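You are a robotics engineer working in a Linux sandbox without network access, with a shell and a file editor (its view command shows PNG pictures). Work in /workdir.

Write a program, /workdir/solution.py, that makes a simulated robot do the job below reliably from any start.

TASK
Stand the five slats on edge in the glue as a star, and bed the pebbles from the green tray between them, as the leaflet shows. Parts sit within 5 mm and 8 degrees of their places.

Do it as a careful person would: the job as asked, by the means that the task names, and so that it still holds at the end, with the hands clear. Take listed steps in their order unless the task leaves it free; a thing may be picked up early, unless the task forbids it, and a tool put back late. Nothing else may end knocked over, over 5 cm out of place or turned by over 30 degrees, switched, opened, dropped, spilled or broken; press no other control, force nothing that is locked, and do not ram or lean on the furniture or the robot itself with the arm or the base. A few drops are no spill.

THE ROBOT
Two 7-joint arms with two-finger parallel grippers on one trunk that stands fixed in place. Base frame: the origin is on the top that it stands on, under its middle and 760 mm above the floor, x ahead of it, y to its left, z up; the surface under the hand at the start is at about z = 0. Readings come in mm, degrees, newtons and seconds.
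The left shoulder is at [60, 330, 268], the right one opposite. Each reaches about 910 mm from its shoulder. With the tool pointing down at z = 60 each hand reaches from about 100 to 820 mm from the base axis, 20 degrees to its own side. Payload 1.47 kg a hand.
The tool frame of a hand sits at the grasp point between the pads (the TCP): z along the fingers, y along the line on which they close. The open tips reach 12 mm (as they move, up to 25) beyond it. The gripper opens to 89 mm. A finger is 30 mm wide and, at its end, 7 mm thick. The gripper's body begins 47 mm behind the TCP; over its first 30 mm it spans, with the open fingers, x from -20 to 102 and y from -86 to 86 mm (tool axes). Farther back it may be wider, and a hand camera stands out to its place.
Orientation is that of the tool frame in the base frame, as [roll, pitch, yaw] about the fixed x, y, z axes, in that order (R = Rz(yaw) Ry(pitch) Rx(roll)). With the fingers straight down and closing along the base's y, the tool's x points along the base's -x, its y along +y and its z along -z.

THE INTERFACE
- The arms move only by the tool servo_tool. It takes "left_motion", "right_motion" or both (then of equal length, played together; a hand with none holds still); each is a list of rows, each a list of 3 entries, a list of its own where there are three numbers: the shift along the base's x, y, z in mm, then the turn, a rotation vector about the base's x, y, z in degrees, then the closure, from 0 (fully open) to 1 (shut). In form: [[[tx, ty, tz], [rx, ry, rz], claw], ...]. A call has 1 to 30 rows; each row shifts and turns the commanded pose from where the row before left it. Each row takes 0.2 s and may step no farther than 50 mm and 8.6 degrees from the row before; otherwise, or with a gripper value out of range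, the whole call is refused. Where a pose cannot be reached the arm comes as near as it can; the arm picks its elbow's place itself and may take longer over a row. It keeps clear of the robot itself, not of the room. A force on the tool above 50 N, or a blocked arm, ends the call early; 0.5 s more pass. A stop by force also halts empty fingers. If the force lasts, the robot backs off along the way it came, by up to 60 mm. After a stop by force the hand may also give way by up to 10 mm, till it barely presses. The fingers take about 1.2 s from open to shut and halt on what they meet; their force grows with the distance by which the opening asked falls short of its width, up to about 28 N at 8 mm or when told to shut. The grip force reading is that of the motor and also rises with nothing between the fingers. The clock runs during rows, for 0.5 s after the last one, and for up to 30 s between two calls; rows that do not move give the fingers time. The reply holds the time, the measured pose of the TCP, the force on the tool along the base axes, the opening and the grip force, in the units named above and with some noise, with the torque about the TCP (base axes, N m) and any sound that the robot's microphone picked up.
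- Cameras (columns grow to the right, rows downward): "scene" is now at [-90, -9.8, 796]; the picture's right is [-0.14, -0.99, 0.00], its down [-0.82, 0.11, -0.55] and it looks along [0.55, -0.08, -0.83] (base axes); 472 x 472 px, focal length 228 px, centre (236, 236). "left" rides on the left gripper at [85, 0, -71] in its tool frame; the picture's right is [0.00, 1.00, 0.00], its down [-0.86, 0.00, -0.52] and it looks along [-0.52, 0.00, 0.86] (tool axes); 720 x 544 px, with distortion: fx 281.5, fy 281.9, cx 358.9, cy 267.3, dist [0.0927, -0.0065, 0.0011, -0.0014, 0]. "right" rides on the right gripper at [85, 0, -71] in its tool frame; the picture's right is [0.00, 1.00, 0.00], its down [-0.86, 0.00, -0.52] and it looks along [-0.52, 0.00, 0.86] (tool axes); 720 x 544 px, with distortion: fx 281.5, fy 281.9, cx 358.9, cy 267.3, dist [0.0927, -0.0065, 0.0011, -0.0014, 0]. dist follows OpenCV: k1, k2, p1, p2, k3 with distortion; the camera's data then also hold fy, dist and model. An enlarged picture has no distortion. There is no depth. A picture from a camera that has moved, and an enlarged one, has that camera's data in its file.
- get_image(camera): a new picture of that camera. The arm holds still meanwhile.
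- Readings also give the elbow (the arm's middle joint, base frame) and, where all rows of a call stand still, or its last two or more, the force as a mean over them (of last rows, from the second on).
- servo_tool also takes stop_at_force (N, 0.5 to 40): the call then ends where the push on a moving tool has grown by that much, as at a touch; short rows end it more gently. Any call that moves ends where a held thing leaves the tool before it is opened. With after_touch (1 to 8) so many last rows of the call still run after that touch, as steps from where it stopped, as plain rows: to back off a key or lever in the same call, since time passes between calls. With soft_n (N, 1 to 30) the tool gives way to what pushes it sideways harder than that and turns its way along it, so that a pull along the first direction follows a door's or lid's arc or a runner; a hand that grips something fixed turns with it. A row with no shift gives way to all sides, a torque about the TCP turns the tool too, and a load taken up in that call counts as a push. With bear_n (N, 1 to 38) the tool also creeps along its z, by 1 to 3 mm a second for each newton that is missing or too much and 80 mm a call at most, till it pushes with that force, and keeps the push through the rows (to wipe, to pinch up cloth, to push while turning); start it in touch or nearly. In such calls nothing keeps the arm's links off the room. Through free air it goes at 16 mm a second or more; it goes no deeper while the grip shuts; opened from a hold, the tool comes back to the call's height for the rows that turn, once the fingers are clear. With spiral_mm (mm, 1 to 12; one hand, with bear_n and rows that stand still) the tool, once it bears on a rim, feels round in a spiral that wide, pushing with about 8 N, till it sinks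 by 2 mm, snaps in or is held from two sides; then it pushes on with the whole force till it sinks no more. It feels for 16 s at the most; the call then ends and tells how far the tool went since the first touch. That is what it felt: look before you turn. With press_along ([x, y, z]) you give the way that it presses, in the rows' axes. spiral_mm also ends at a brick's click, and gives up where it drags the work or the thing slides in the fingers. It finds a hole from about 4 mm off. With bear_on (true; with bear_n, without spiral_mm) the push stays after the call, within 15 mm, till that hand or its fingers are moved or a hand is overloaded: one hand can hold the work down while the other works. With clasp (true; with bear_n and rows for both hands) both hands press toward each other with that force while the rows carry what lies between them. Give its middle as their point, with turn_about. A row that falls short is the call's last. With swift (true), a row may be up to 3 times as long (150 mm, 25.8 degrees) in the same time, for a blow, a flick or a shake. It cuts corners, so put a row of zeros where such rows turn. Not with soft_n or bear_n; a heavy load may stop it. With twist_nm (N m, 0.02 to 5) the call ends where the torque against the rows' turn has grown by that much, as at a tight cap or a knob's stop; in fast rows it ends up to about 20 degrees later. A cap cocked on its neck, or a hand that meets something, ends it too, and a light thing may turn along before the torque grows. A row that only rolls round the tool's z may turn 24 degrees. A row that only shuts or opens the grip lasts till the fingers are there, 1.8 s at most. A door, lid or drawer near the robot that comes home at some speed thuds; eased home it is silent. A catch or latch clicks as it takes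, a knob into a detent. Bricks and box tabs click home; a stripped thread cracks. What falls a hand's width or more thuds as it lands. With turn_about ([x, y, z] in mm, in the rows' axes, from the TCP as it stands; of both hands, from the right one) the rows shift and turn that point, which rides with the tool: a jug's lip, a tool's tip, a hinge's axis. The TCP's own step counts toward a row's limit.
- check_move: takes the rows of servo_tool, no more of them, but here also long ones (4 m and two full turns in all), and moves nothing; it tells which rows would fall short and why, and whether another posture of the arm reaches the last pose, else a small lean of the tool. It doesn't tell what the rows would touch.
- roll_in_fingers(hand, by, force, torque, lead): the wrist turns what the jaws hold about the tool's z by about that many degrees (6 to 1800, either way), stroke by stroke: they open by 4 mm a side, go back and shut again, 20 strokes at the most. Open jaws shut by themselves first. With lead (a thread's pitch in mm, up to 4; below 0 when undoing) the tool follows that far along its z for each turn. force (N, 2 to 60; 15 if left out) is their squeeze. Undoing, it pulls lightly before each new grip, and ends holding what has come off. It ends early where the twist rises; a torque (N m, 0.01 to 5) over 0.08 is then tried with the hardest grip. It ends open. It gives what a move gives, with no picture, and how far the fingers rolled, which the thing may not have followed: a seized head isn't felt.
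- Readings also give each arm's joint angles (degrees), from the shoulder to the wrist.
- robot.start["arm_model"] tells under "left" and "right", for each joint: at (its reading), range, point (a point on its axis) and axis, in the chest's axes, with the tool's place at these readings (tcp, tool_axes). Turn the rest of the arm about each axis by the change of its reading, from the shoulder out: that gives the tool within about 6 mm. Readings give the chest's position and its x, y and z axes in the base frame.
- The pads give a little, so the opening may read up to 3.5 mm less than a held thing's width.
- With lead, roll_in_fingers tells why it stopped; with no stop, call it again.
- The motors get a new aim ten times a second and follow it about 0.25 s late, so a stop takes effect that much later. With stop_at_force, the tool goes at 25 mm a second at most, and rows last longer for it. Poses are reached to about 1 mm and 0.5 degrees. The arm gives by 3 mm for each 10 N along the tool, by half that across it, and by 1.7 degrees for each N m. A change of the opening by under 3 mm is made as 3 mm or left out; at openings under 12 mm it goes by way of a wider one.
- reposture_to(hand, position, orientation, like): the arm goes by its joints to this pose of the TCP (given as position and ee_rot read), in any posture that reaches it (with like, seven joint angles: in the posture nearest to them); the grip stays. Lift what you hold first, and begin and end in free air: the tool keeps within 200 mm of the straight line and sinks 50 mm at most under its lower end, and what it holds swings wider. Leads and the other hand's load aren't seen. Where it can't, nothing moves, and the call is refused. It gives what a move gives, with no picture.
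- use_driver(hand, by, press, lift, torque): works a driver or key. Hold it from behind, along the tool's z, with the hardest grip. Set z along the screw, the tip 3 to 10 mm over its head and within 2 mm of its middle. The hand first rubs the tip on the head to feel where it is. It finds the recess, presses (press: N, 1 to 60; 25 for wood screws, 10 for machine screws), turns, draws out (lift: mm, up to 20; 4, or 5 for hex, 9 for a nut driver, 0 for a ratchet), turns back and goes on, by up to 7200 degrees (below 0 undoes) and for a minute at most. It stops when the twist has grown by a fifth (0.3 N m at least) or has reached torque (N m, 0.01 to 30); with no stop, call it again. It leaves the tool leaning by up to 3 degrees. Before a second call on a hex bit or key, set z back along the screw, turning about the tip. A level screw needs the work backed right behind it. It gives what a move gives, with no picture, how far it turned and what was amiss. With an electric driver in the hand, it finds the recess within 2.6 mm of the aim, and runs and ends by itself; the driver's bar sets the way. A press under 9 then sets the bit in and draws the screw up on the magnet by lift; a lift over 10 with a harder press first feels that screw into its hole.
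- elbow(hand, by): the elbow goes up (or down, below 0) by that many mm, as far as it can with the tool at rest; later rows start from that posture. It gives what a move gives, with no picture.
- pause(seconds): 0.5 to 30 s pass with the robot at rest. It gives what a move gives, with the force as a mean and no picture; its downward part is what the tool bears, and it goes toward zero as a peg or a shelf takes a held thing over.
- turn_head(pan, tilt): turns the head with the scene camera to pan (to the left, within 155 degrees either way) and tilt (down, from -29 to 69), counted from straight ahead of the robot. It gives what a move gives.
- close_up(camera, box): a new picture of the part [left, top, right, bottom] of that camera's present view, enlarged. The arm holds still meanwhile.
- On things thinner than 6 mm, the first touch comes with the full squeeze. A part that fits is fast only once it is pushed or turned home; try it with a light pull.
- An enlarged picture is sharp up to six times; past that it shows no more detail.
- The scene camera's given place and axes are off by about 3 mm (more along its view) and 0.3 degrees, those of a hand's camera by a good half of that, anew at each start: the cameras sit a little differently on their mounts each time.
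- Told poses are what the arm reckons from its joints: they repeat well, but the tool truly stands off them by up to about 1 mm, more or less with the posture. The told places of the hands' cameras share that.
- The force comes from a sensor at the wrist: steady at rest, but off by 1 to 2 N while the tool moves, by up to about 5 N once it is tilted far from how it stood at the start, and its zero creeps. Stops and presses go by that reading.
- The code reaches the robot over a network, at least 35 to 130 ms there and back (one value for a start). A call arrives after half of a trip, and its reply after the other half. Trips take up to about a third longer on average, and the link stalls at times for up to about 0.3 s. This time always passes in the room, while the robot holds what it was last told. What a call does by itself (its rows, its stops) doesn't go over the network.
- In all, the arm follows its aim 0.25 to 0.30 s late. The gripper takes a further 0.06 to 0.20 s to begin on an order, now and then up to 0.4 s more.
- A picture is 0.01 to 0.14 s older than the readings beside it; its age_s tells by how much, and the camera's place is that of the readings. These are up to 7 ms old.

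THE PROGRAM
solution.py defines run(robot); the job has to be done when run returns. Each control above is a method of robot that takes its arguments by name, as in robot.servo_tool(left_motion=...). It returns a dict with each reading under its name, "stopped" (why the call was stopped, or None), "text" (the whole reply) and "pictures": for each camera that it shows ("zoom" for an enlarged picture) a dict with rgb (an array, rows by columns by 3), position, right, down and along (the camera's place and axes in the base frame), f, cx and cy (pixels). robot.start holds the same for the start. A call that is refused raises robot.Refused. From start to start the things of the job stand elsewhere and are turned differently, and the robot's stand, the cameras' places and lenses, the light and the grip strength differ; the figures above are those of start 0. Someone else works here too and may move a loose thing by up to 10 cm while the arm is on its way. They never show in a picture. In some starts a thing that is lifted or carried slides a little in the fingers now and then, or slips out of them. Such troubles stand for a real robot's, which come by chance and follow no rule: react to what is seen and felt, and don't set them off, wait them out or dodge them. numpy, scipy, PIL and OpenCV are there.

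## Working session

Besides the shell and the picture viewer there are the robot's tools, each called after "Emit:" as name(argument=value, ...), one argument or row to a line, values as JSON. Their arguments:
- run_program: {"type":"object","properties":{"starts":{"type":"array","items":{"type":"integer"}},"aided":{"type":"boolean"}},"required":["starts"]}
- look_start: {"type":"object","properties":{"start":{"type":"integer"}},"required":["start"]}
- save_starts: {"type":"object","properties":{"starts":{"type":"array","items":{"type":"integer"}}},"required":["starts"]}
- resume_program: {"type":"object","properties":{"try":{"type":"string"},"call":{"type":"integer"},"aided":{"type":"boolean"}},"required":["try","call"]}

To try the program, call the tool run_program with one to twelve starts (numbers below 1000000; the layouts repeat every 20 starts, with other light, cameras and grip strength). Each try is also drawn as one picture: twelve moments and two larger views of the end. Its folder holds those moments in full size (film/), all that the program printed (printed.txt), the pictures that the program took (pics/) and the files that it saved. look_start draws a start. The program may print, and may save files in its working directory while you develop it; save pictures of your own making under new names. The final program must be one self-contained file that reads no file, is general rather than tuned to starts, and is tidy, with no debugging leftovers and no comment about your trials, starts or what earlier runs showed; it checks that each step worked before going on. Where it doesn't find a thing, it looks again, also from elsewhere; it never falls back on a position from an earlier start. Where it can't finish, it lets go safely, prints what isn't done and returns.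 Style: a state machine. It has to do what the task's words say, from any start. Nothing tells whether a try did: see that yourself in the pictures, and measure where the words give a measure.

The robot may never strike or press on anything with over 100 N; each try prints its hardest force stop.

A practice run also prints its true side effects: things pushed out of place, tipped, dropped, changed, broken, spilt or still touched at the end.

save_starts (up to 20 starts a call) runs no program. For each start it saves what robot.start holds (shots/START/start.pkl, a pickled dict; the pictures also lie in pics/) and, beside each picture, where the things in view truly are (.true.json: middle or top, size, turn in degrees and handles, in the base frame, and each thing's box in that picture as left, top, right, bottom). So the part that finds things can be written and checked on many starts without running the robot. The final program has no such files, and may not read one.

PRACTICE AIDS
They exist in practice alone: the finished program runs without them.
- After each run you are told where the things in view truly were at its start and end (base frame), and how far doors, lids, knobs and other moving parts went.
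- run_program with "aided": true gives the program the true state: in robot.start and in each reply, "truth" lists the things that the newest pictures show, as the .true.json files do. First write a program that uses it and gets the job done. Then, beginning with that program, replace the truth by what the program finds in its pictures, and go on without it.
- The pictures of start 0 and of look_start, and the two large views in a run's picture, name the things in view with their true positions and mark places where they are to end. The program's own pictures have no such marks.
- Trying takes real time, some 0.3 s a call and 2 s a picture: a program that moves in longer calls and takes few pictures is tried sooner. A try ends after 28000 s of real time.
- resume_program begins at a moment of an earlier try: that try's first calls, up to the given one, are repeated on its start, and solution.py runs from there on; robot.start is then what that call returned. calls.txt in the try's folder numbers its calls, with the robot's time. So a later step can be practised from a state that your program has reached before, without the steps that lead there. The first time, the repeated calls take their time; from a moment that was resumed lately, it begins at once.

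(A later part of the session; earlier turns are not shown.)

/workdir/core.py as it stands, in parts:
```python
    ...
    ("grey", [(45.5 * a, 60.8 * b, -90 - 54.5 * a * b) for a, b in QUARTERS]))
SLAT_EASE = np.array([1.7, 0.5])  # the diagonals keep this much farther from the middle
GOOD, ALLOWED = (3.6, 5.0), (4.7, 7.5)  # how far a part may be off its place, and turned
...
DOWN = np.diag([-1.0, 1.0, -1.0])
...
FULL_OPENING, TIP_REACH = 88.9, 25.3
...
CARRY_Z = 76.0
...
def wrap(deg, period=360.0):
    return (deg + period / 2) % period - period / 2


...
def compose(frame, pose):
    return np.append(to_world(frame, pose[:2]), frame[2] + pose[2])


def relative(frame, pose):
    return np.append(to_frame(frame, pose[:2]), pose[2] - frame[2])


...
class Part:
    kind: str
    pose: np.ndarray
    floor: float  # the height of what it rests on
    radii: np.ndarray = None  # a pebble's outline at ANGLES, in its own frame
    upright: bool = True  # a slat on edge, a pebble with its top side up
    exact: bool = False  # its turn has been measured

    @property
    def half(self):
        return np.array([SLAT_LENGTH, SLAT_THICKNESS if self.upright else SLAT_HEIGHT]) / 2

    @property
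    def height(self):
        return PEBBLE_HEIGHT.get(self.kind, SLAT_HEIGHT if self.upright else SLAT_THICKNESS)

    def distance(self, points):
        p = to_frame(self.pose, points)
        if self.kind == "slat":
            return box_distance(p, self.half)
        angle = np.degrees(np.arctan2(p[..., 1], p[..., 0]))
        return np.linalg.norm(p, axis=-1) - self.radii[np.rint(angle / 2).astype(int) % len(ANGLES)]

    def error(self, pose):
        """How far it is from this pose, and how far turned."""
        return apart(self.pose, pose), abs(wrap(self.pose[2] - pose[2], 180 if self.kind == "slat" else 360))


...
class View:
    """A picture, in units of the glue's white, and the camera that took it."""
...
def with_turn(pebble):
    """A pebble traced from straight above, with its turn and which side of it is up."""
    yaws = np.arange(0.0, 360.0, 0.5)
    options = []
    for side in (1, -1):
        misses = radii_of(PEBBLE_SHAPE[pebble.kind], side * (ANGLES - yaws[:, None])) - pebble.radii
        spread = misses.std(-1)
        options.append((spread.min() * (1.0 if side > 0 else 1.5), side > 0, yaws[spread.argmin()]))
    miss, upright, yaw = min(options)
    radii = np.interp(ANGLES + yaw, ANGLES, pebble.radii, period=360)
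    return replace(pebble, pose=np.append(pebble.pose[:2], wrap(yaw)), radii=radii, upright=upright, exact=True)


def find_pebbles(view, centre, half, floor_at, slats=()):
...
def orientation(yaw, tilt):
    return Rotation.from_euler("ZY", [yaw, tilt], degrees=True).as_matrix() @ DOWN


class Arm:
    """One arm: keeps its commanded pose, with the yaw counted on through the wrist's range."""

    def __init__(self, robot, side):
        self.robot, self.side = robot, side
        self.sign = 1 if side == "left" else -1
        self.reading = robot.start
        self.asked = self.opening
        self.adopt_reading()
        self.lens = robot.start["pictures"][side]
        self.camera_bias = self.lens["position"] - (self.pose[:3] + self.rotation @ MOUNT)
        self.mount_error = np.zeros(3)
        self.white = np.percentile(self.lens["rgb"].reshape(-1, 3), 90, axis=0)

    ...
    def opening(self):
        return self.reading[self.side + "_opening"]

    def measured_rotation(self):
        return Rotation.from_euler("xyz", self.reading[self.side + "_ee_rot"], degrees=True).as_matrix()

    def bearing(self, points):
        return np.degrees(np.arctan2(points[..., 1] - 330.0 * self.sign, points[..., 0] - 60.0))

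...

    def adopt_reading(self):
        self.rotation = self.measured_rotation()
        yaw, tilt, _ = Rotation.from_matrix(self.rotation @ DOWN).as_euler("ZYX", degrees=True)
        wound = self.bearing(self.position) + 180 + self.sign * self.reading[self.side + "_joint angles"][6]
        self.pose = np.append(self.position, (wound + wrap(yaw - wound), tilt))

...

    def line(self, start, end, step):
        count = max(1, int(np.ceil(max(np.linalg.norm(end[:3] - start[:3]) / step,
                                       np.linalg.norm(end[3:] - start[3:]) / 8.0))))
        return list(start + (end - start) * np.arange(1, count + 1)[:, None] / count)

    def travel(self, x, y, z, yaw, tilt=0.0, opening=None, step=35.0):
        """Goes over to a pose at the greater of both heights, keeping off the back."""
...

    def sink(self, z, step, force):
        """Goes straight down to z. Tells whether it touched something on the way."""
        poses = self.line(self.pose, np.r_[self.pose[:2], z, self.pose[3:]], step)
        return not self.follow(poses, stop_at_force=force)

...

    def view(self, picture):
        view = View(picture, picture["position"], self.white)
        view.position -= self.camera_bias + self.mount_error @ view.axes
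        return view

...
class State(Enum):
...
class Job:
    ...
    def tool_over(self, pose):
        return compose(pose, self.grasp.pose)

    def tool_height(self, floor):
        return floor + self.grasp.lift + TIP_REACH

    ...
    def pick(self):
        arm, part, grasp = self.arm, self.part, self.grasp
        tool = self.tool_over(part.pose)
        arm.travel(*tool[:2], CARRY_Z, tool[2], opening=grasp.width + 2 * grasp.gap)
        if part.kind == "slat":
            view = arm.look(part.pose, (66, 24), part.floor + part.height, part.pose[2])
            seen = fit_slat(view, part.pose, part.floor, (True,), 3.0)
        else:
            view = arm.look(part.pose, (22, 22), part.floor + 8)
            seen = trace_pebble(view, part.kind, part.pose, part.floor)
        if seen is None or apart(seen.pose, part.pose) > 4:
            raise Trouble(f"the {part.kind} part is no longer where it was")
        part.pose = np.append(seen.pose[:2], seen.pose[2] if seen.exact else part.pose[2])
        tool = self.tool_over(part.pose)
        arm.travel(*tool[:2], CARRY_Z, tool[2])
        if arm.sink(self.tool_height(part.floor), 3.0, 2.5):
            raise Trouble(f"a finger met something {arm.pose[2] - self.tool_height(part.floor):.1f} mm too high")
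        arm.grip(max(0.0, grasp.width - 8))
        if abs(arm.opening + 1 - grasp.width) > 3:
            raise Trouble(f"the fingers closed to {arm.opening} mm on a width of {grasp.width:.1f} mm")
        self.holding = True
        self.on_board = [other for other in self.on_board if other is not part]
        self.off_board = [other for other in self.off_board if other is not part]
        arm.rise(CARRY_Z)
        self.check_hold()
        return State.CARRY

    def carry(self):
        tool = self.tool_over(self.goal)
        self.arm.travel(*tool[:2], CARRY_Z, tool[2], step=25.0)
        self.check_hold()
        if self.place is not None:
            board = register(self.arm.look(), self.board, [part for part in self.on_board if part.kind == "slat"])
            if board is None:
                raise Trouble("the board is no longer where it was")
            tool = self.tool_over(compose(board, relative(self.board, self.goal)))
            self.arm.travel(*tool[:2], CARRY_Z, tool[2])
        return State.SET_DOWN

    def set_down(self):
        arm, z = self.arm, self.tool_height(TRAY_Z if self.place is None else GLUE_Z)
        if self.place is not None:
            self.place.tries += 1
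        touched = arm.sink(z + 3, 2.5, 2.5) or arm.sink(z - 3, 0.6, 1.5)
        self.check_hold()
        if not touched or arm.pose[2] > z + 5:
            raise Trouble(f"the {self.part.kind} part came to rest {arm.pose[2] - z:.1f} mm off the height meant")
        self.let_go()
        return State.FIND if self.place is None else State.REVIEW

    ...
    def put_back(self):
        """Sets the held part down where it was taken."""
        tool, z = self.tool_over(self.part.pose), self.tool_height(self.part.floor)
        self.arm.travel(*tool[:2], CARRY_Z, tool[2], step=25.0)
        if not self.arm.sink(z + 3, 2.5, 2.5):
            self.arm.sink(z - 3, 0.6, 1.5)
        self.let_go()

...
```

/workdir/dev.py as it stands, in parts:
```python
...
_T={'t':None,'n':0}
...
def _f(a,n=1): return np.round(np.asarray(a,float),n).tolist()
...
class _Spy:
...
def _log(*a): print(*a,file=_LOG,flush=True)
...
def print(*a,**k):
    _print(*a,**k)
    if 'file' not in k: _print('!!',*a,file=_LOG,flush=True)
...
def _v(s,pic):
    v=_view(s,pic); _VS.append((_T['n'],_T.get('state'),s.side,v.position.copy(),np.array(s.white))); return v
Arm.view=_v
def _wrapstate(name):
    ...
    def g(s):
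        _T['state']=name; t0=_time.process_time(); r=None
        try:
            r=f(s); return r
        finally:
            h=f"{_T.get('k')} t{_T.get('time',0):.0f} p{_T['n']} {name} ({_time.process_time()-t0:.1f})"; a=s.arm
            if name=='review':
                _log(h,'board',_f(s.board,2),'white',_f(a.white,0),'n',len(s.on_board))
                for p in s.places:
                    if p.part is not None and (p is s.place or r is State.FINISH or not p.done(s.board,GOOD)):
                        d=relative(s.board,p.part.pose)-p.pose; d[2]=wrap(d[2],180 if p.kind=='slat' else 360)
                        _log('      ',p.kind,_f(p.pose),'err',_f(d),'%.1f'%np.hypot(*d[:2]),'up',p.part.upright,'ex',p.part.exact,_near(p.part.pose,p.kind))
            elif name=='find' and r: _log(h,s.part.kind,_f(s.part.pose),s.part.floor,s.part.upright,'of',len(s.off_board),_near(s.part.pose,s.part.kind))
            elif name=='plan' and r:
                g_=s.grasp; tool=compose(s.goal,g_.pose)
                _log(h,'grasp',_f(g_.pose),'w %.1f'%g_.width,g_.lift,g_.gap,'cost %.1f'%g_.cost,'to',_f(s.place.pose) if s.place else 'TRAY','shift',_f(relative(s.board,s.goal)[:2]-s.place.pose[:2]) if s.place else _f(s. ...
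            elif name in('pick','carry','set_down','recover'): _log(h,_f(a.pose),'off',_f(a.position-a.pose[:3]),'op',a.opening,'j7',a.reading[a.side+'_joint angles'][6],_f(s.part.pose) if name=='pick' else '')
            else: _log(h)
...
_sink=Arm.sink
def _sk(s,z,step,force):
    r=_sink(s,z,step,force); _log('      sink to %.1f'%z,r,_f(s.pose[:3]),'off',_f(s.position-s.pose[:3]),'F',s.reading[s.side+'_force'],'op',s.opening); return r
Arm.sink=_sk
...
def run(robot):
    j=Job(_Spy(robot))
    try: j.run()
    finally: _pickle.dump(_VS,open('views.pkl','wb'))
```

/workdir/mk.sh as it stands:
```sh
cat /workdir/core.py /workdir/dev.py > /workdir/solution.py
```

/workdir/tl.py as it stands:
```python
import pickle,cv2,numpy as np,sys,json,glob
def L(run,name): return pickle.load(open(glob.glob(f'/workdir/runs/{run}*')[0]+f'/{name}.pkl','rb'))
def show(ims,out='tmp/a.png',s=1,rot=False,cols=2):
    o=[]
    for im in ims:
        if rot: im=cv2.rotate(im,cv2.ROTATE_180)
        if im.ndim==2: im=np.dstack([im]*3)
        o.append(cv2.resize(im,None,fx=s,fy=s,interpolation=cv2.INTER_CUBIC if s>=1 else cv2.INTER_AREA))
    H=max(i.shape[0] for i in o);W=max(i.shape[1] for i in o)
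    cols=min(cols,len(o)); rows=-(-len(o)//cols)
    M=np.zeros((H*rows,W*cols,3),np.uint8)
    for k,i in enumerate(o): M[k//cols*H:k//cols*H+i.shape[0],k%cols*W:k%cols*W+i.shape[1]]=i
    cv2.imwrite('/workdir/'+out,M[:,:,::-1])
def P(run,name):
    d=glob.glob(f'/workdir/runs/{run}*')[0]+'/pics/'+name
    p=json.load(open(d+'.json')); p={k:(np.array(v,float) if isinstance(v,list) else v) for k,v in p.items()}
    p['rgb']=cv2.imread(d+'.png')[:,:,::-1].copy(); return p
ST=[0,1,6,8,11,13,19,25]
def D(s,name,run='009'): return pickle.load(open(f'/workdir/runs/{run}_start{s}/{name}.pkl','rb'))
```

View /workdir/tmp/a.png

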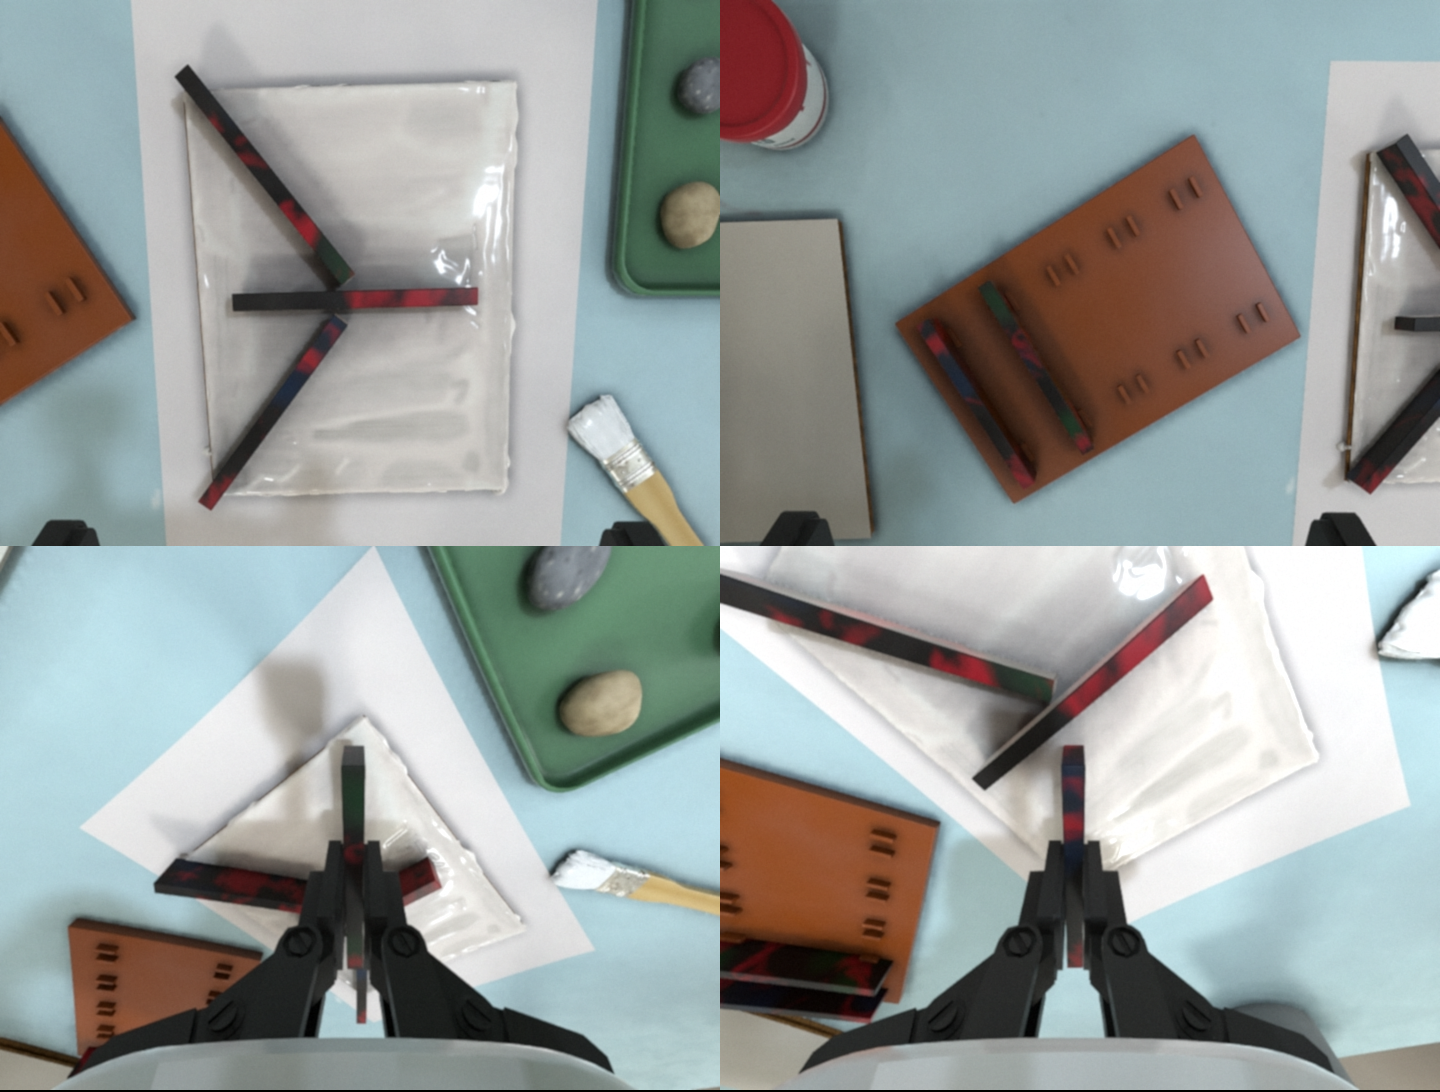

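```bash
cd /workdir; python3 - <<'EOF'
s=open('core.py').read()
old=s[s.index("    def adopt_reading(self):"):s.index("    def line(self, start, end, step):")]
new='''    def take_reading(self, reading):
        self.reading = reading
        self.rotation = Rotation.from_euler("xyz", reading[self.side + "_ee_rot"], degrees=True).as_matrix()
        yaw, tilt, _ = Rotation.from_matrix(self.rotation @ DOWN).as_euler("ZYX", degrees=True)
        position = np.array(reading[self.side + "_position"], float)
        wound = self.bearing(position) + 180 + self.sign * reading[self.side + "_joint angles"][6]
        self.pose = np.append(position, (wound + wrap(yaw - wound), tilt))

    def play(self, steps, opening=None, **limits):
        self.asked = self.asked if opening is None else opening
        claw = float(np.clip(1 - self.asked / FULL_OPENING, 0, 1))
        rows = [[list(map(float, shift)), list(map(float, turn)), claw] for shift, turn in steps]
        self.take_reading(self.robot.servo_tool(**{self.side + "_motion": rows}, **limits))

    def follow(self, poses, opening=None, **limits):
        """Plays one row for each pose. Tells whether the arm went all the way untouched."""
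        for first in range(0, len(poses), 30):
            steps, position, rotation = [], self.pose[:3], self.rotation
            for pose in poses[first:first + 30]:
                turn = orientation(*pose[3:]) @ rotation.T
                steps.append((pose[:3] - position, Rotation.from_matrix(turn).as_rotvec(degrees=True)))
                position, rotation = pose[:3], turn @ rotation
            self.play(steps, opening, **limits)
            askew = np.degrees(Rotation.from_matrix(self.rotation @ rotation.T).magnitude())
            if self.reading["stopped"] or np.linalg.norm(self.pose[:3] - position) > 4 or askew > 2.5:
                return False
        return True

'''
s=s.replace(old,new)
s=s.replace('''        self.reading = robot.start
        self.asked = self.opening
        self.adopt_reading()
''','''        self.take_reading(robot.start)
        self.asked = self.opening
''')
old=s[s.index("    @property\n    def position(self):"):s.index("    @property\n    def opening(self):")]
s=s.replace(old,'')
old=s[s.index("    def measured_rotation(self):"):s.index("    def bearing(self, points):")]
s=s.replace(old,'')
s=s.replace('''    """One arm: keeps its commanded pose, with the yaw counted on through the wrist's range."""''','''    """One arm. Its pose is the measured one, with the yaw counted on through the wrist's range."""''')
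old=s[s.index("    def sink(self, z, step, force):"):s.index("    def view(self, picture):")]
new='''    def sink(self, tool, z, step, force):
        """Goes straight down to z at this plane pose. Tells whether it touched something on the way."""
        end = np.array([*tool[:2], z, self.pose[3] + wrap(tool[2] - self.pose[3]), 0.0])
        start = np.r_[end[:2], self.pose[2], end[3:]]
        return not self.follow(self.line(self.pose, start, step) + self.line(start, end, step), stop_at_force=force)

    def grip(self, opening):
        for _ in range(2):
            self.play([np.zeros((2, 3))], opening)

'''
s=s.replace(old,new)
s=s.replace("if arm.sink(self.tool_height(part.floor), 3.0, 2.5):","if arm.sink(tool, self.tool_height(part.floor) + 14, 4.0, 2.5) or arm.sink(tool, self.tool_height(part.floor), 3.0, 2.5):")
s=s.replace('''            tool = self.tool_over(compose(board, relative(self.board, self.goal)))
            self.arm.travel''','''            self.goal = compose(board, relative(self.board, self.goal))
            tool = self.tool_over(self.goal)
            self.arm.travel''')
s=s.replace('''        touched = arm.sink(z + 3, 2.5, 2.5) or arm.sink(z - 3, 0.6, 1.5)
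''','''        tool = self.tool_over(self.goal)
        touched = arm.sink(tool, z + 3, 2.5, 2.5) or arm.sink(tool, z - 3, 0.6, 1.5)
''')
s=s.replace('''        if not self.arm.sink(z + 3, 2.5, 2.5):
            self.arm.sink(z - 3, 0.6, 1.5)''','''        if not self.arm.sink(tool, z + 3, 2.5, 2.5):
            self.arm.sink(tool, z - 3, 0.6, 1.5)''')
s=s.replace("SLAT_EASE = np.array([1.7, 0.5])","SLAT_EASE = np.array([1.8, 1.1])")
s=s.replace('''            self.arm.travel(*tool[:2], CARRY_Z, tool[2])
        return State.SET_DOWN''','''            self.arm.travel(*tool[:2], CARRY_Z, tool[2])
        return State.SET_DOWN''')
open('core.py','w').write(s)
d=open('dev.py').read()
d=d.replace("""_f(a.pose),'off',_f(a.position-a.pose[:3]),'op',a.opening,'j7',a.reading[a.side+'_joint angles'][6]""","""_f(a.pose),'op',a.opening,'j',_f(a.reading[a.side+'_joint angles'],0),'el',_f(a.reading[a.side+'_elbow'],0)""")
d=d.replace("""def _sk(s,z,step,force):
    r=_sink(s,z,step,force); _log('      sink to %.1f'%z,r,_f(s.pose[:3]),'off',_f(s.position-s.pose[:3]),""","""def _sk(s,tool,z,step,force):
    r=_sink(s,tool,z,step,force); _log('      sink to %.1f'%z,r,'z %.1f'%s.pose[2],'off',_f([*(s.pose[:2]-tool[:2]),wrap(s.pose[3]-tool[2])]),""")
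d=d.replace("""            return r
        return g
_LOG""","""            if r.get('pictures'): _T['last']=r
            return r
        return g
_LOG""")
d=d.replace("""_VS.append((_T['n'],_T.get('state'),s.side,v.position.copy(),np.array(s.white)))""","""_VS.append(dict(n=_T['n'],call=_T.get('k'),state=_T.get('state'),side=s.side,position=v.position.copy(),white=np.array(s.white),pose=s.pose.copy(),rotation=s.rotation.copy(),opening=s.opening,truth=_T['t'],given=np.array(pic['position']),ctx=_ctx()))""")
d=d.replace("_VS=[]\n","""_VS=[]
def _ctx():
    j=_T.get('job')
    if j is None: return None
    pk=lambda p: None if p is None else dict(kind=p.kind,pose=p.pose.copy(),floor=p.floor,radii=p.radii,upright=p.upright,exact=p.exact)
    return dict(board=j.board,tray=j.tray,part=pk(j.part),grasp=None if j.grasp is None else dict(vars(j.grasp)),goal=j.goal,on_board=[pk(p) for p in j.on_board],holding=j.holding)
""")
d=d.replace("j=Job(_Spy(robot))","j=_T['job']=Job(_Spy(robot))")
open('dev.py','w').write(d)
EOF
grep -n "position\b" core.py | sed -n 1,40p; sh mk.sh; python3 -c "import solution"; rm -f log.txt
```

```text
167:    def __init__(self, picture, position, white):
169:        self.position = np.array(position, float)
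176:        q = (np.asarray(points, float) - self.position) @ self.axes.T
270:                     to_frame(slat.pose, view.position[:2]), (7, 20))
395:    blur = max(0.2, 0.9 * np.linalg.norm(view.position - (*centre, z)) / view.focal[0]) / step
608:        self.camera_bias = self.lens["position"] - (self.pose[:3] + self.rotation @ MOUNT)
627:        position = np.array(reading[self.side + "_position"], float)
628:        wound = self.bearing(position) + 180 + self.sign * reading[self.side + "_joint angles"][6]
629:        self.pose = np.append(position, (wound + wrap(yaw - wound), tilt))
640:            steps, position, rotation = [], self.pose[:3], self.rotation
643:                steps.append((pose[:3] - position, Rotation.from_matrix(turn).as_rotvec(degrees=True)))
644:                position, rotation = pose[:3], turn @ rotation
647:            if self.reading["stopped"] or np.linalg.norm(self.pose[:3] - position) > 4 or askew > 2.5:
693:        view = View(picture, picture["position"], self.white)
694:        view.position -= self.camera_bias + self.mount_error @ view.axes
```

Emit:
run_program(
  starts=[2],
  aided=true,
)

```text
start 2: the program ran to its end; ended at 2299 s after 1038 calls; force stops 0; side effects: none; picture: runs/011_start2/film.png
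truly, at the start (base frame, mm): painted slat middle [308.0, 251.0, 19.0], turned -58.0 degrees; painted slat middle [329.0, 217.0, 19.0], turned -58.0 degrees; painted slat middle [350.0, 183.0, 19.0], turned -58.0 degrees; painted slat middle [371.0, 149.0, 19.0], turned -58.0 degrees; painted slat middle [392.0, 115.0, 19.0], turned -58.0 degrees; oval pebble middle [504.0, -254.0, 13.0], turned -5.0 degrees; oval pebble middle [450.0, -403.0, 13.0], turned 4.0 degrees; oval pebble middle [509.0, -402.0, 12.0], turned -11.0 degrees; oval pebble middle [395.0, -302.0, 12.0], turned -10.0 degrees; oval pebble middle [509.0, -350.0, 12.0], turned -10.0 degrees; oval pebble middle [396.0, -201.0, 12.0], turned 4.0 degrees; oval pebble middle [507.0, -202.0, 12.0], turned -23.0 degrees; oval pebble middle [393.0, -253.0, 12.0], turned -20.0 degrees; oval pebble middle [396.0, -403.0, 12.0], turned -15.0 degrees; oval pebble middle [449.0, -303.0, 12.0], turned 12.0 degrees; oval pebble middle [448.0, -253.0, 12.0], turned 16.0 degrees
truly, at the end (base frame, mm): painted slat middle [307.0, -83.0, 19.0], turned -50.0 degrees; painted slat middle [411.0, -83.0, 19.0], turned -126.0 degrees; painted slat middle [305.0, -6.0, 19.0], turned -127.0 degrees; painted slat middle [410.0, -4.0, 19.0], turned -51.0 degrees; painted slat middle [358.0, -43.0, 19.0], turned 1.0 degrees; oval pebble middle [315.0, -47.0, 17.0], turned 2.0 degrees; oval pebble middle [395.0, -301.0, 12.0], turned -13.0 degrees; oval pebble middle [433.0, -23.0, 17.0], turned -123.0 degrees; oval pebble middle [508.0, -202.0, 12.0], turned -23.0 degrees; oval pebble middle [393.0, -253.0, 12.0], turned -20.0 degrees; oval pebble middle [396.0, -403.0, 12.0], turned -15.0 degrees; oval pebble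 middle [449.0, -303.0, 12.0], turned 12.0 degrees; oval pebble middle [448.0, -253.0, 12.0], turned 16.0 degrees; oval pebble middle [452.0, -202.0, 12.0], turned 19.0 degrees; oval pebble middle [396.0, -351.0, 12.0], turned -5.0 degrees; speckled round pebble middle [313.0, -443.0, 10.0], turned -109.0 degrees
truly, parts that move: blower dial turns from 0 (shut) to 100 (open) degrees: 0 at the start, 0 to 0 on the way, 0 at the end
FIND: no slat part is to be found
FIND: no slat part is to be found
FIND: no slat part is to be found
FIND: no slat part is to be found
FIND: no slat part is to be found
FIND: no slat part is to be found
FIND: no slat part is to be found
FIND: no slat part is to be found
FIND: no slat part is to be found
FIND: no slat part is to be found
FIND: no slat part is to be found
FIND: no slat part is to be found
FIND: no slat part is to be found
FIND: no slat part is to be found
FIND: no slat part is to be found
SET_DOWN: the red part came to rest 15.0 mm off the height meant
SET_DOWN: the red part came to rest 16.7 mm off the height meant
SET_DOWN: the red part came to rest 16.4 mm off the height meant
SET_DOWN: the red part came to rest 16.4 mm off the height meant
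CARRY: the board is no longer where it was
CARRY: the board is no longer where it was
CARRY: the board is no longer where it was
CARRY: the board is no longer where it was
CARRY: the board is no longer where it was
CARRY: the board is no longer where it was
CARRY: the board is no longer where it was
Not done: the slat part at [50.0, -38.0] on the board.
Not done: the tan part at [-75.0, 20.0] on the board.
Not done: the tan part at [75.0, -20.0] on the board.
Not done: the tan part at [-75.0, -20.0] on the board.
Not done: the black part at [20.0, 43.0] on the board.
Not done: the black part at [-20.0, 43.0] on the board.
Not done: the black part at [20.0, -43.0] on the board.
Not done: the black part at [-20.0, -43.0] on the board.
Not done: the grey part at [46.0, 61.0] on the board.
Not done: the grey part at [-46.0, 61.0] on the board.
Not done: the grey part at [46.0, -61.0] on the board.
Not done: the grey part at [-46.0, -61.0] on the board.
```

```bash
cd /workdir; cut -c1-230 runs/011_start2/log.txt | head -90
```

```text
      mount left [-2.03, -0.16, 0.66] bias [-0.2, 1.1, -0.2]
7 t20 p3 prepare (4.1)
9 t22 p4 review (1.1) board [357.87, -46.64, 1.31] white [212.0, 209.0, 204.0] n 0
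11 t26 p5 find (1.5) slat [393.1, 113.9, 31.5] 8.0 True of 5 [truth d [-1.1, 1.1] z 19.0 dyaw 1 tilt 0]
11 t26 p5 plan (0.0) grasp [0.0, 0.0, 0.0] w 8.0 10.0 6.0 cost 0.0 to [0.0, 0.0, 90.0] shift [0.0, 0.0] room 50.0
      sink to 57.3 False z 56.8 off [-0.3, 0.3, -0.0] F [-0.3, 0.1, 0.0] op 20.1
      sink to 43.3 False z 44.1 off [0.3, 0.2, -0.0] F [-0.2, 0.3, 0.3] op 20.1
19 t43 p6 pick (0.1) [392.5, 113.9, 76.0, 31.6, 0.0] op 8.0 j [52.0, 2.0, -19.0, 143.0, 1.0, 35.0, -116.0] el [110.0, 293.0, 559.0] [392.3, 113.9, 31.6]
      register [-0.11, 0.93, 0.25]
22 t47 p7 carry (0.1) [357.8, -45.5, 76.0, 91.7, -0.1] op 8.0 j [69.0, 16.0, -18.0, 126.0, 7.0, 40.0, -42.0] el [120.0, 217.0, 537.0] 
      sink to 46.6 False z 46.3 off [0.3, -0.4, 0.1] F [-0.1, -0.1, -0.1] op 8.0
      sink to 40.6 True z 44.5 off [0.4, -0.3, 0.1] F [0.1, -0.3, 0.7] op 8.0
27 t56 p7 set_down (0.0) [357.9, -45.2, 76.1, 91.7, 0.0] op 20.1 j [69.0, 15.0, -17.0, 126.0, 7.0, 40.0, -42.0] el [120.0, 218.0, 537.0] 
29 t60 p8 review (1.5) board [358.12, -46.64, 1.31] white [228.0, 225.0, 220.0] n 1
       slat [0.0, 0.0, 90.0] err [0.4, 0.9, 0.1] 1.0 up True ex True [truth d [-0.5, 0.7] z 19.0 dyaw 1 tilt 0]
31 t64 p9 find (2.2) slat [372.0, 148.3, 31.5] 8.0 True of 4 [truth d [-1.0, 0.7] z 19.0 dyaw 1 tilt 0]
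31 t64 p9 plan (0.0) grasp [0.0, 0.0, 0.0] w 8.0 10.0 6.0 cost 0.0 to [50.1, 37.6, 38.0] shift [1.8, 1.1] room 50.0
      sink to 57.3 False z 56.9 off [-0.5, -0.1, 0.2] F [0.1, 0.0, 0.0] op 20.1
      sink to 43.3 False z 44.1 off [-0.1, -0.1, -0.3] F [-0.1, -0.2, 0.0] op 20.1
39 t81 p10 pick (0.1) [371.4, 148.8, 76.6, 31.3, -0.2] op 8.0 j [116.0, -55.0, -85.0, 145.0, -65.0, 64.0, -72.0] el [209.0, 520.0, 441.0] [371.7, 148.5, 31.6]
      register [0.06, 0.37, 0.17]
42 t85 p11 carry (0.1) [408.7, -6.3, 76.2, 39.3, 0.1] op 8.0 j [155.0, -54.0, -101.0, 120.0, -61.0, 65.0, -57.0] el [300.0, 387.0, 434.0] 
      sink to 46.6 False z 46.5 off [-0.1, 0.1, 0.2] F [0.0, -0.1, 0.1] op 8.0
      sink to 40.6 True z 44.5 off [0.3, -0.9, -0.2] F [0.0, -0.2, 0.6] op 8.0
47 t94 p11 set_down (0.0) [409.1, -6.6, 76.4, 39.6, 0.0] op 20.1 j [155.0, -53.0, -101.0, 120.0, -61.0, 65.0, -56.0] el [300.0, 387.0, 435.0] 
51 t103 p13 review (2.4) board [357.81, -46.89, 1.36] white [222.0, 219.0, 214.0] n 3
       slat [50.1, 37.6, 38.0] err [2.7, 1.4, -0.5] 3.0 up True ex True [truth d [-0.7, 0.6] z 19.0 dyaw 0 tilt 0]
53 t107 p14 find (1.7) slat [351.1, 182.7, 32.1] 8.0 True of 3 [truth d [-1.1, 0.3] z 19.0 dyaw -0 tilt 0]
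53 t107 p14 plan (0.0) grasp [0.0, 0.0, 180.0] w 8.0 10.0 6.0 cost 0.0 to [-50.1, 37.6, -38.0] shift [-1.8, 1.1] room 50.0
      sink to 57.3 False z 56.7 off [-0.0, -0.5, -0.2] F [-0.2, -0.5, -0.1] op 19.6
      sink to 43.3 False z 43.7 off [-0.4, -0.4, -0.3] F [-0.4, 0.0, -0.2] op 19.6
61 t121 p15 pick (0.1) [350.9, 182.7, 76.0, 211.3, -0.1] op 8.0 j [98.0, -35.0, -76.0, 154.0, -48.0, 48.0, 94.0] el [132.0, 478.0, 516.0] [351.4, 182.7, 31.6]
      register [0.06, 0.24, 0.11]
64 t125 p16 carry (0.1) [304.4, -9.6, 76.7, 143.3, 0.2] op 8.0 j [153.0, -38.0, -97.0, 135.0, -51.0, 53.0, 55.0] el [250.0, 368.0, 494.0] 
      sink to 46.6 False z 46.4 off [0.4, 0.9, -0.2] F [-0.2, -0.1, -0.3] op 8.0
      sink to 40.6 True z 43.9 off [-0.2, -0.2, 0.3] F [0.1, -0.1, 0.5] op 8.0
69 t135 p16 set_down (0.0) [304.8, -10.1, 76.4, 143.7, -0.1] op 20.1 j [153.0, -39.0, -97.0, 135.0, -51.0, 53.0, 55.0] el [252.0, 369.0, 492.0] 
71 t138 p17 review (1.3) board [358.17, -47.67, 1.4] white [198.0, 196.0, 192.0] n 4
       slat [-50.1, 37.6, -38.0] err [-1.3, 1.1, 0.4] 1.7 up True ex True [truth d [-0.8, 1.2] z 19.0 dyaw 0 tilt 0]
73 t142 p18 find (1.1) slat [329.7, 216.2, 31.5] 8.0 True of 2 [truth d [-0.7, 0.8] z 19.0 dyaw 0 tilt 0]
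73 t142 p18 plan (0.0) grasp [0.0, 0.0, 180.0] w 8.0 10.0 6.0 cost 0.0 to [50.1, -37.6, -38.0] shift [1.8, -1.1] room 50.0
      sink to 57.3 False z 56.8 off [-0.4, -0.6, -0.1] F [-0.2, 0.0, -0.3] op 20.1
      sink to 43.3 False z 42.8 off [-0.4, -0.1, 0.3] F [-0.4, -0.2, -0.2] op 20.1
81 t156 p19 pick (0.1) [330.1, 216.6, 76.2, 211.9, 0.0] op 8.0 j [94.0, -60.0, -76.0, 158.0, -66.0, 68.0, 102.0] el [128.0, 575.0, 424.0] [330.0, 216.7, 31.6]
      register [0.2, 1.31, -0.07]
84 t161 p20 carry (0.1) [411.4, -83.9, 76.7, 143.3, -0.1] op 8.0 j [169.0, -64.0, -100.0, 105.0, -67.0, 74.0, 52.0] el [333.0, 329.0, 386.0] 
      sink to 46.6 False z 46.1 off [-0.0, 0.3, -0.0] F [-0.1, 0.0, -0.2] op 8.0
      sink to 40.6 True z 43.2 off [-0.2, -0.1, -0.0] F [-0.6, 0.2, 0.8] op 8.0
89 t171 p20 set_down (0.0) [410.8, -83.7, 76.7, 143.3, -0.1] op 20.1 j [169.0, -64.0, -100.0, 105.0, -67.0, 74.0, 52.0] el [332.0, 329.0, 388.0] 
95 t179 p23 review (2.4) board [357.82, -47.01, 1.2] white [199.0, 196.0, 193.0] n 6
       slat [50.1, -37.6, -38.0] err [2.0, -0.7, -0.2] 2.1 up True ex True [truth d [0.3, 0.2] z 19.0 dyaw -0 tilt 0]
97 t182 p24 find (1.3) slat [308.6, 250.8, 31.8] 8.0 True of 1 [truth d [-0.6, 0.2] z 19.0 dyaw 0 tilt 0]
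97 t182 p24 plan (0.0) grasp [0.0, 0.0, 0.0] w 8.0 10.0 6.0 cost 0.0 to [-50.1, -37.6, 38.0] shift [-1.8, -1.1] room 50.0
      sink to 57.3 False z 57.9 off [0.6, 0.1, 0.1] F [-0.2, -0.1, -0.1] op 20.4
      sink to 43.3 False z 43.5 off [-0.6, 0.5, -0.3] F [-0.2, -0.1, -0.1] op 20.4
105 t199 p25 pick (0.1) [307.8, 249.9, 76.2, 31.2, 0.4] op 8.0 j [91.0, -96.0, -77.0, 162.0, -79.0, 100.0, -76.0] el [117.0, 622.0, 249.0] [307.8, 249.9, 31.5]
      register [-1.34, 1.36, 0.78]
108 t204 p26 carry (0.1) [305.1, -86.1, 76.6, 39.9, -0.1] op 8.0 j [169.0, -83.0, -85.0, 118.0, -82.0, 91.0, -33.0] el [355.0, 336.0, 307.0] 
      sink to 46.6 False z 45.9 off [0.9, 0.1, -0.1] F [-0.3, -0.1, -0.4] op 8.0
      sink to 40.6 True z 43.9 off [-0.1, -0.6, -0.1] F [-0.4, 0.0, 0.4] op 8.0
113 t214 p26 set_down (0.0) [305.3, -85.8, 76.1, 39.9, -0.2] op 20.1 j [168.0, -82.0, -86.0, 118.0, -81.0, 90.0, -33.0] el [354.0, 336.0, 312.0] 
119 t225 p29 review (2.8) board [357.87, -46.86, 1.18] white [170.0, 168.0, 166.0] n 6
       slat [-50.1, -37.6, 38.0] err [-1.6, -0.3, 0.5] 1.6 up True ex True [truth d [-0.0, -0.2] z 19.0 dyaw 0 tilt 0]
127 t242 p33 find (5.1)
!! FIND: no slat part is to be found
127 t242 p33 recover (0.0) [302.5, -246.4, 259.7, 180.2, 20.2] op 88.7 j [89.0, 26.0, -20.0, 82.0, -11.0, 67.0, 75.0] el [81.0, 156.0, 509.0] 
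133 t251 p36 review (2.1) board [357.96, -46.95, 1.16] white [181.0, 179.0, 176.0] n 4
141 t267 p40 find (5.4)
!! FIND: no slat part is to be found
141 t267 p40 recover (0.0) [301.9, -246.5, 259.9, 180.1, 20.0] op 88.7 j [92.0, 27.0, -25.0, 82.0, -9.0, 67.0, 74.0] el [75.0, 154.0, 507.0] 
147 t277 p43 review (2.4) board [357.96, -47.06, 1.16] white [172.0, 170.0, 167.0] n 5
       slat [-50.1, -37.6, 38.0] err [-1.5, -0.3, 0.5] 1.6 up True ex True [truth d [-0.1, -0.0] z 19.0 dyaw 0 tilt 0]
155 t293 p47 find (5.6)
!! FIND: no slat part is to be found
155 t293 p47 recover (0.0) [303.2, -246.9, 259.8, 180.1, 19.9] op 88.7 j [96.0, 28.0, -29.0, 82.0, -6.0, 66.0, 72.0] el [68.0, 152.0, 507.0] 
159 t302 p49 review (2.1) board [357.94, -47.01, 1.15] white [175.0, 174.0, 171.0] n 4
       slat [-50.1, -37.6, 38.0] err [-1.5, -0.3, 0.5] 1.5 up True ex True [truth d [-0.1, -0.1] z 19.0 dyaw 0 tilt 0]
167 t318 p53 find (5.9)
!! FIND: no slat part is to be found
167 t318 p53 recover (0.0) [302.4, -247.8, 260.1, 180.0, 20.1] op 88.7 j [101.0, 30.0, -37.0, 82.0, -2.0, 67.0, 70.0] el [56.0, 146.0, 502.0] 
173 t328 p56 review (2.4) board [357.94, -47.4, 1.22] white [168.0, 166.0, 163.0] n 2
181 t343 p60 find (4.9)
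!! FIND: no slat part is to be found
181 t343 p60 recover (0.0) [301.7, -247.6, 259.2, 179.8, 19.9] op 88.7 j [106.0, 32.0, -44.0, 82.0, 3.0, 67.0, 67.0] el [44.0, 141.0, 498.0] 
187 t354 p63 review (2.3) board [357.87, -47.09, 1.17] white [192.0, 189.0, 187.0] n 4
195 t370 p67 find (5.3)
!! FIND: no slat part is to be found
195 t370 p67 recover (0.0) [301.6, -246.3, 259.1, 180.1, 19.8] op 88.7 j [111.0, 34.0, -52.0, 82.0, 9.0, 67.0, 64.0] el [29.0, 136.0, 491.0] 
201 t379 p70 review (2.2) board [357.93, -47.0, 1.17] white [180.0, 179.0, 175.0] n 5
       slat [-50.1, -37.6, 38.0] err [-2.5, -1.1, 0.4] 2.7 up True ex True [truth d [0.9, 0.8] z 19.0 dyaw 0 tilt 0]
```

```bash
cd /workdir; cat >> tl.py <<'EOF'
import importlib.util as _iu
def core():
    sys.path.insert(0,'/workdir'); import core as c; return c
def VS(run):
    d=glob.glob(f'/workdir/runs/{run}*')[0]
    vs=pickle.load(open(d+'/views.pkl','rb'))
    names=sorted((f.split('/')[-1][:-4] for f in glob.glob(d+'/pics/*.png') if not f.split('/')[-1].startswith('000_')),key=lambda n:int(n.split('_')[0]))
    for v in vs:
        v['name']=names[v['n']-1] if v['n']<=len(names) else None; v['run']=run
    return vs
def V(v):
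    c=core(); return c.View(P(v['run'],v['name']),v['position'],v['white'])
def PT(d):
    c=core(); return None if d is None else c.Part(d['kind'],d['pose'].copy(),d['floor'],d['radii'],d['upright'],d['exact'])
EOF
python3 -c "
from tl import *
vs=VS('011')
print(len(vs),sum(v['name'] is None for v in vs))
d={v['n']:v for v in vs}
show([P('011',d[n]['name'])['rgb'] for n in [27,34,54,55]],s=1)
"; grep -n "review\|!!" runs/011_start2/log.txt | cut -c1-110 | sed -n 30,90p
```

```text
344 0
118:271 t523 p104 review (1.8) board [357.84, -47.01, 1.22] white [174.0, 172.0, 169.0] n 3
120:!! FIND: no slat part is to be found
122:281 t544 p109 review (1.7) board [357.94, -47.03, 1.2] white [163.0, 161.0, 159.0] n 4
124:!! FIND: no slat part is to be found
126:294 t574 p115 review (1.9) board [357.74, -47.27, 1.21] white [119.0, 112.0, 109.0] n 4
127:299 t587 p117 review (2.0) board [357.79, -45.44, 1.3] white [176.0, 174.0, 171.0] n 5
129:304 t600 p119 review (2.2) board [358.03, -47.19, 1.15] white [137.0, 130.0, 125.0] n 4
131:309 t612 p121 review (2.0) board [357.4, -45.81, 1.34] white [179.0, 177.0, 174.0] n 5
133:312 t623 p122 review (1.8) board [357.9, -47.14, 1.17] white [130.0, 123.0, 119.0] n 4
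134:317 t635 p124 review (2.5) board [357.47, -45.62, 1.34] white [171.0, 169.0, 166.0] n 4
136:324 t651 p127 review (2.8) board [357.94, -46.95, 1.19] white [132.0, 125.0, 121.0] n 5
137:331 t665 p130 review (2.6) board [357.87, -45.77, 1.34] white [159.0, 158.0, 155.0] n 5
139:336 t678 p132 review (1.9) board [358.07, -46.97, 1.2] white [131.0, 124.0, 120.0] n 4
141:339 t687 p133 review (2.1) board [357.57, -45.47, 1.33] white [172.0, 170.0, 168.0] n 5
143:344 t700 p135 review (2.3) board [357.72, -47.25, 1.2] white [121.0, 115.0, 111.0] n 4
144:349 t714 p137 review (2.9) board [357.48, -45.43, 1.32] white [162.0, 160.0, 158.0] n 5
146:354 t726 p139 review (2.1) board [357.82, -47.23, 1.24] white [125.0, 118.0, 114.0] n 4
147:359 t739 p141 review (2.2) board [357.51, -45.56, 1.35] white [178.0, 176.0, 174.0] n 5
149:364 t752 p143 review (1.9) board [357.68, -47.06, 1.19] white [124.0, 118.0, 114.0] n 5
150:367 t761 p144 review (1.4) board [357.6, -45.55, 1.31] white [168.0, 166.0, 163.0] n 4
152:370 t772 p145 review (2.3) board [357.74, -47.23, 1.15] white [129.0, 122.0, 118.0] n 3
154:377 t786 p148 review (2.9) board [357.79, -45.34, 1.38] white [180.0, 178.0, 175.0] n 6
156:379 t790 p149 review (2.2) board [357.87, -47.03, 1.16] white [180.0, 178.0, 175.0] n 3
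160:!! FIND: no slat part is to be found
162:392 t821 p155 review (1.7) board [357.91, -46.93, 1.17] white [132.0, 125.0, 121.0] n 5
163:397 t833 p157 review (2.4) board [357.8, -45.49, 1.34] white [175.0, 173.0, 170.0] n 5
165:400 t844 p158 review (2.2) board [358.12, -47.06, 1.21] white [121.0, 115.0, 111.0] n 3
166:403 t854 p159 review (2.2) board [357.52, -45.66, 1.23] white [175.0, 173.0, 171.0] n 3
167:408 t867 p161 review (1.4) board [357.84, -47.17, 1.18] white [142.0, 135.0, 130.0] n 4
168:415 t881 p164 review (2.3) board [357.74, -45.73, 1.3] white [157.0, 155.0, 153.0] n 6
170:420 t894 p166 review (2.5) board [357.88, -47.42, 1.19] white [138.0, 132.0, 127.0] n 4
171:425 t907 p168 review (2.4) board [357.43, -45.66, 1.4] white [164.0, 162.0, 159.0] n 5
173:432 t921 p171 review (2.3) board [357.76, -47.14, 1.17] white [129.0, 122.0, 118.0] n 4
174:437 t934 p173 review (2.4) board [357.56, -45.45, 1.33] white [194.0, 191.0, 189.0] n 4
176:442 t947 p175 review (2.1) board [357.73, -47.19, 1.15] white [132.0, 125.0, 121.0] n 2
177:447 t960 p177 review (2.8) board [357.66, -45.64, 1.31] white [180.0, 179.0, 176.0] n 4
179:450 t970 p178 review (1.8) board [357.66, -47.01, 1.17] white [136.0, 129.0, 125.0] n 3
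181:453 t979 p179 review (1.2) board [357.49, -45.45, 1.3] white [183.0, 181.0, 178.0] n 4
183:458 t992 p181 review (2.3) board [357.6, -46.97, 1.2] white [131.0, 125.0, 121.0] n 4
184:463 t1005 p183 review (2.3) board [357.25, -45.38, 1.37] white [187.0, 185.0, 182.0] n 5
186:468 t1019 p185 review (2.6) board [358.23, -47.12, 1.18] white [133.0, 126.0, 122.0] n 4
187:471 t1028 p186 review (2.0) board [357.55, -45.43, 1.32] white [179.0, 177.0, 175.0] n 4
189:476 t1041 p188 review (2.0) board [357.8, -47.14, 1.21] white [124.0, 118.0, 114.0] n 4
190:481 t1054 p190 review (2.5) board [357.49, -45.56, 1.35] white [171.0, 169.0, 167.0] n 5
192:484 t1064 p191 review (1.5) board [358.33, -47.12, 1.2] white [121.0, 115.0, 111.0] n 4
193:487 t1073 p192 review (1.8) board [357.36, -45.41, 1.33] white [179.0, 177.0, 174.0] n 4
195:490 t1084 p193 review (1.7) board [358.0, -46.97, 1.18] white [128.0, 121.0, 117.0] n 4
197:495 t1096 p195 review (2.2) board [357.8, -45.84, 1.36] white [192.0, 190.0, 187.0] n 4
199:500 t1109 p197 review (2.2) board [358.09, -47.13, 1.17] white [131.0, 125.0, 120.0] n 4
201:509 t1125 p201 review (2.8) board [357.78, -45.64, 1.36] white [174.0, 172.0, 169.0] n 6
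203:512 t1135 p202 review (1.5) board [358.06, -47.04, 1.2] white [140.0, 133.0, 128.0] n 3
204:515 t1145 p203 review (2.1) board [357.6, -45.83, 1.38] white [168.0, 167.0, 165.0] n 4
206:522 t1160 p206 review (2.9) board [358.11, -46.95, 1.16] white [128.0, 122.0, 117.0] n 6
208:525 t1170 p207 review (1.9) board [357.49, -45.76, 1.34] white [173.0, 171.0, 169.0] n 4
210:530 t1182 p209 review (1.8) board [358.15, -47.12, 1.16] white [125.0, 119.0, 115.0] n 6
212:537 t1197 p212 review (2.7) board [357.63, -45.8, 1.4] white [166.0, 164.0, 162.0] n 6
214:542 t1210 p214 review (2.2) board [358.06, -47.32, 1.18] white [131.0, 124.0, 120.0] n 3
215:545 t1220 p215 review (2.2) board [357.7, -45.56, 1.35] white [174.0, 172.0, 170.0] n 4
217:550 t1232 p217 review (1.9) board [358.1, -47.1, 1.17] white [131.0, 125.0, 121.0] n 4
219:555 t1245 p219 review (2.0) board [357.51, -45.66, 1.38] white [181.0, 179.0, 176.0] n 5
221:560 t1258 p221 review (2.4) board [358.11, -47.19, 1.14] white [125.0, 118.0, 114.0] n 3
```

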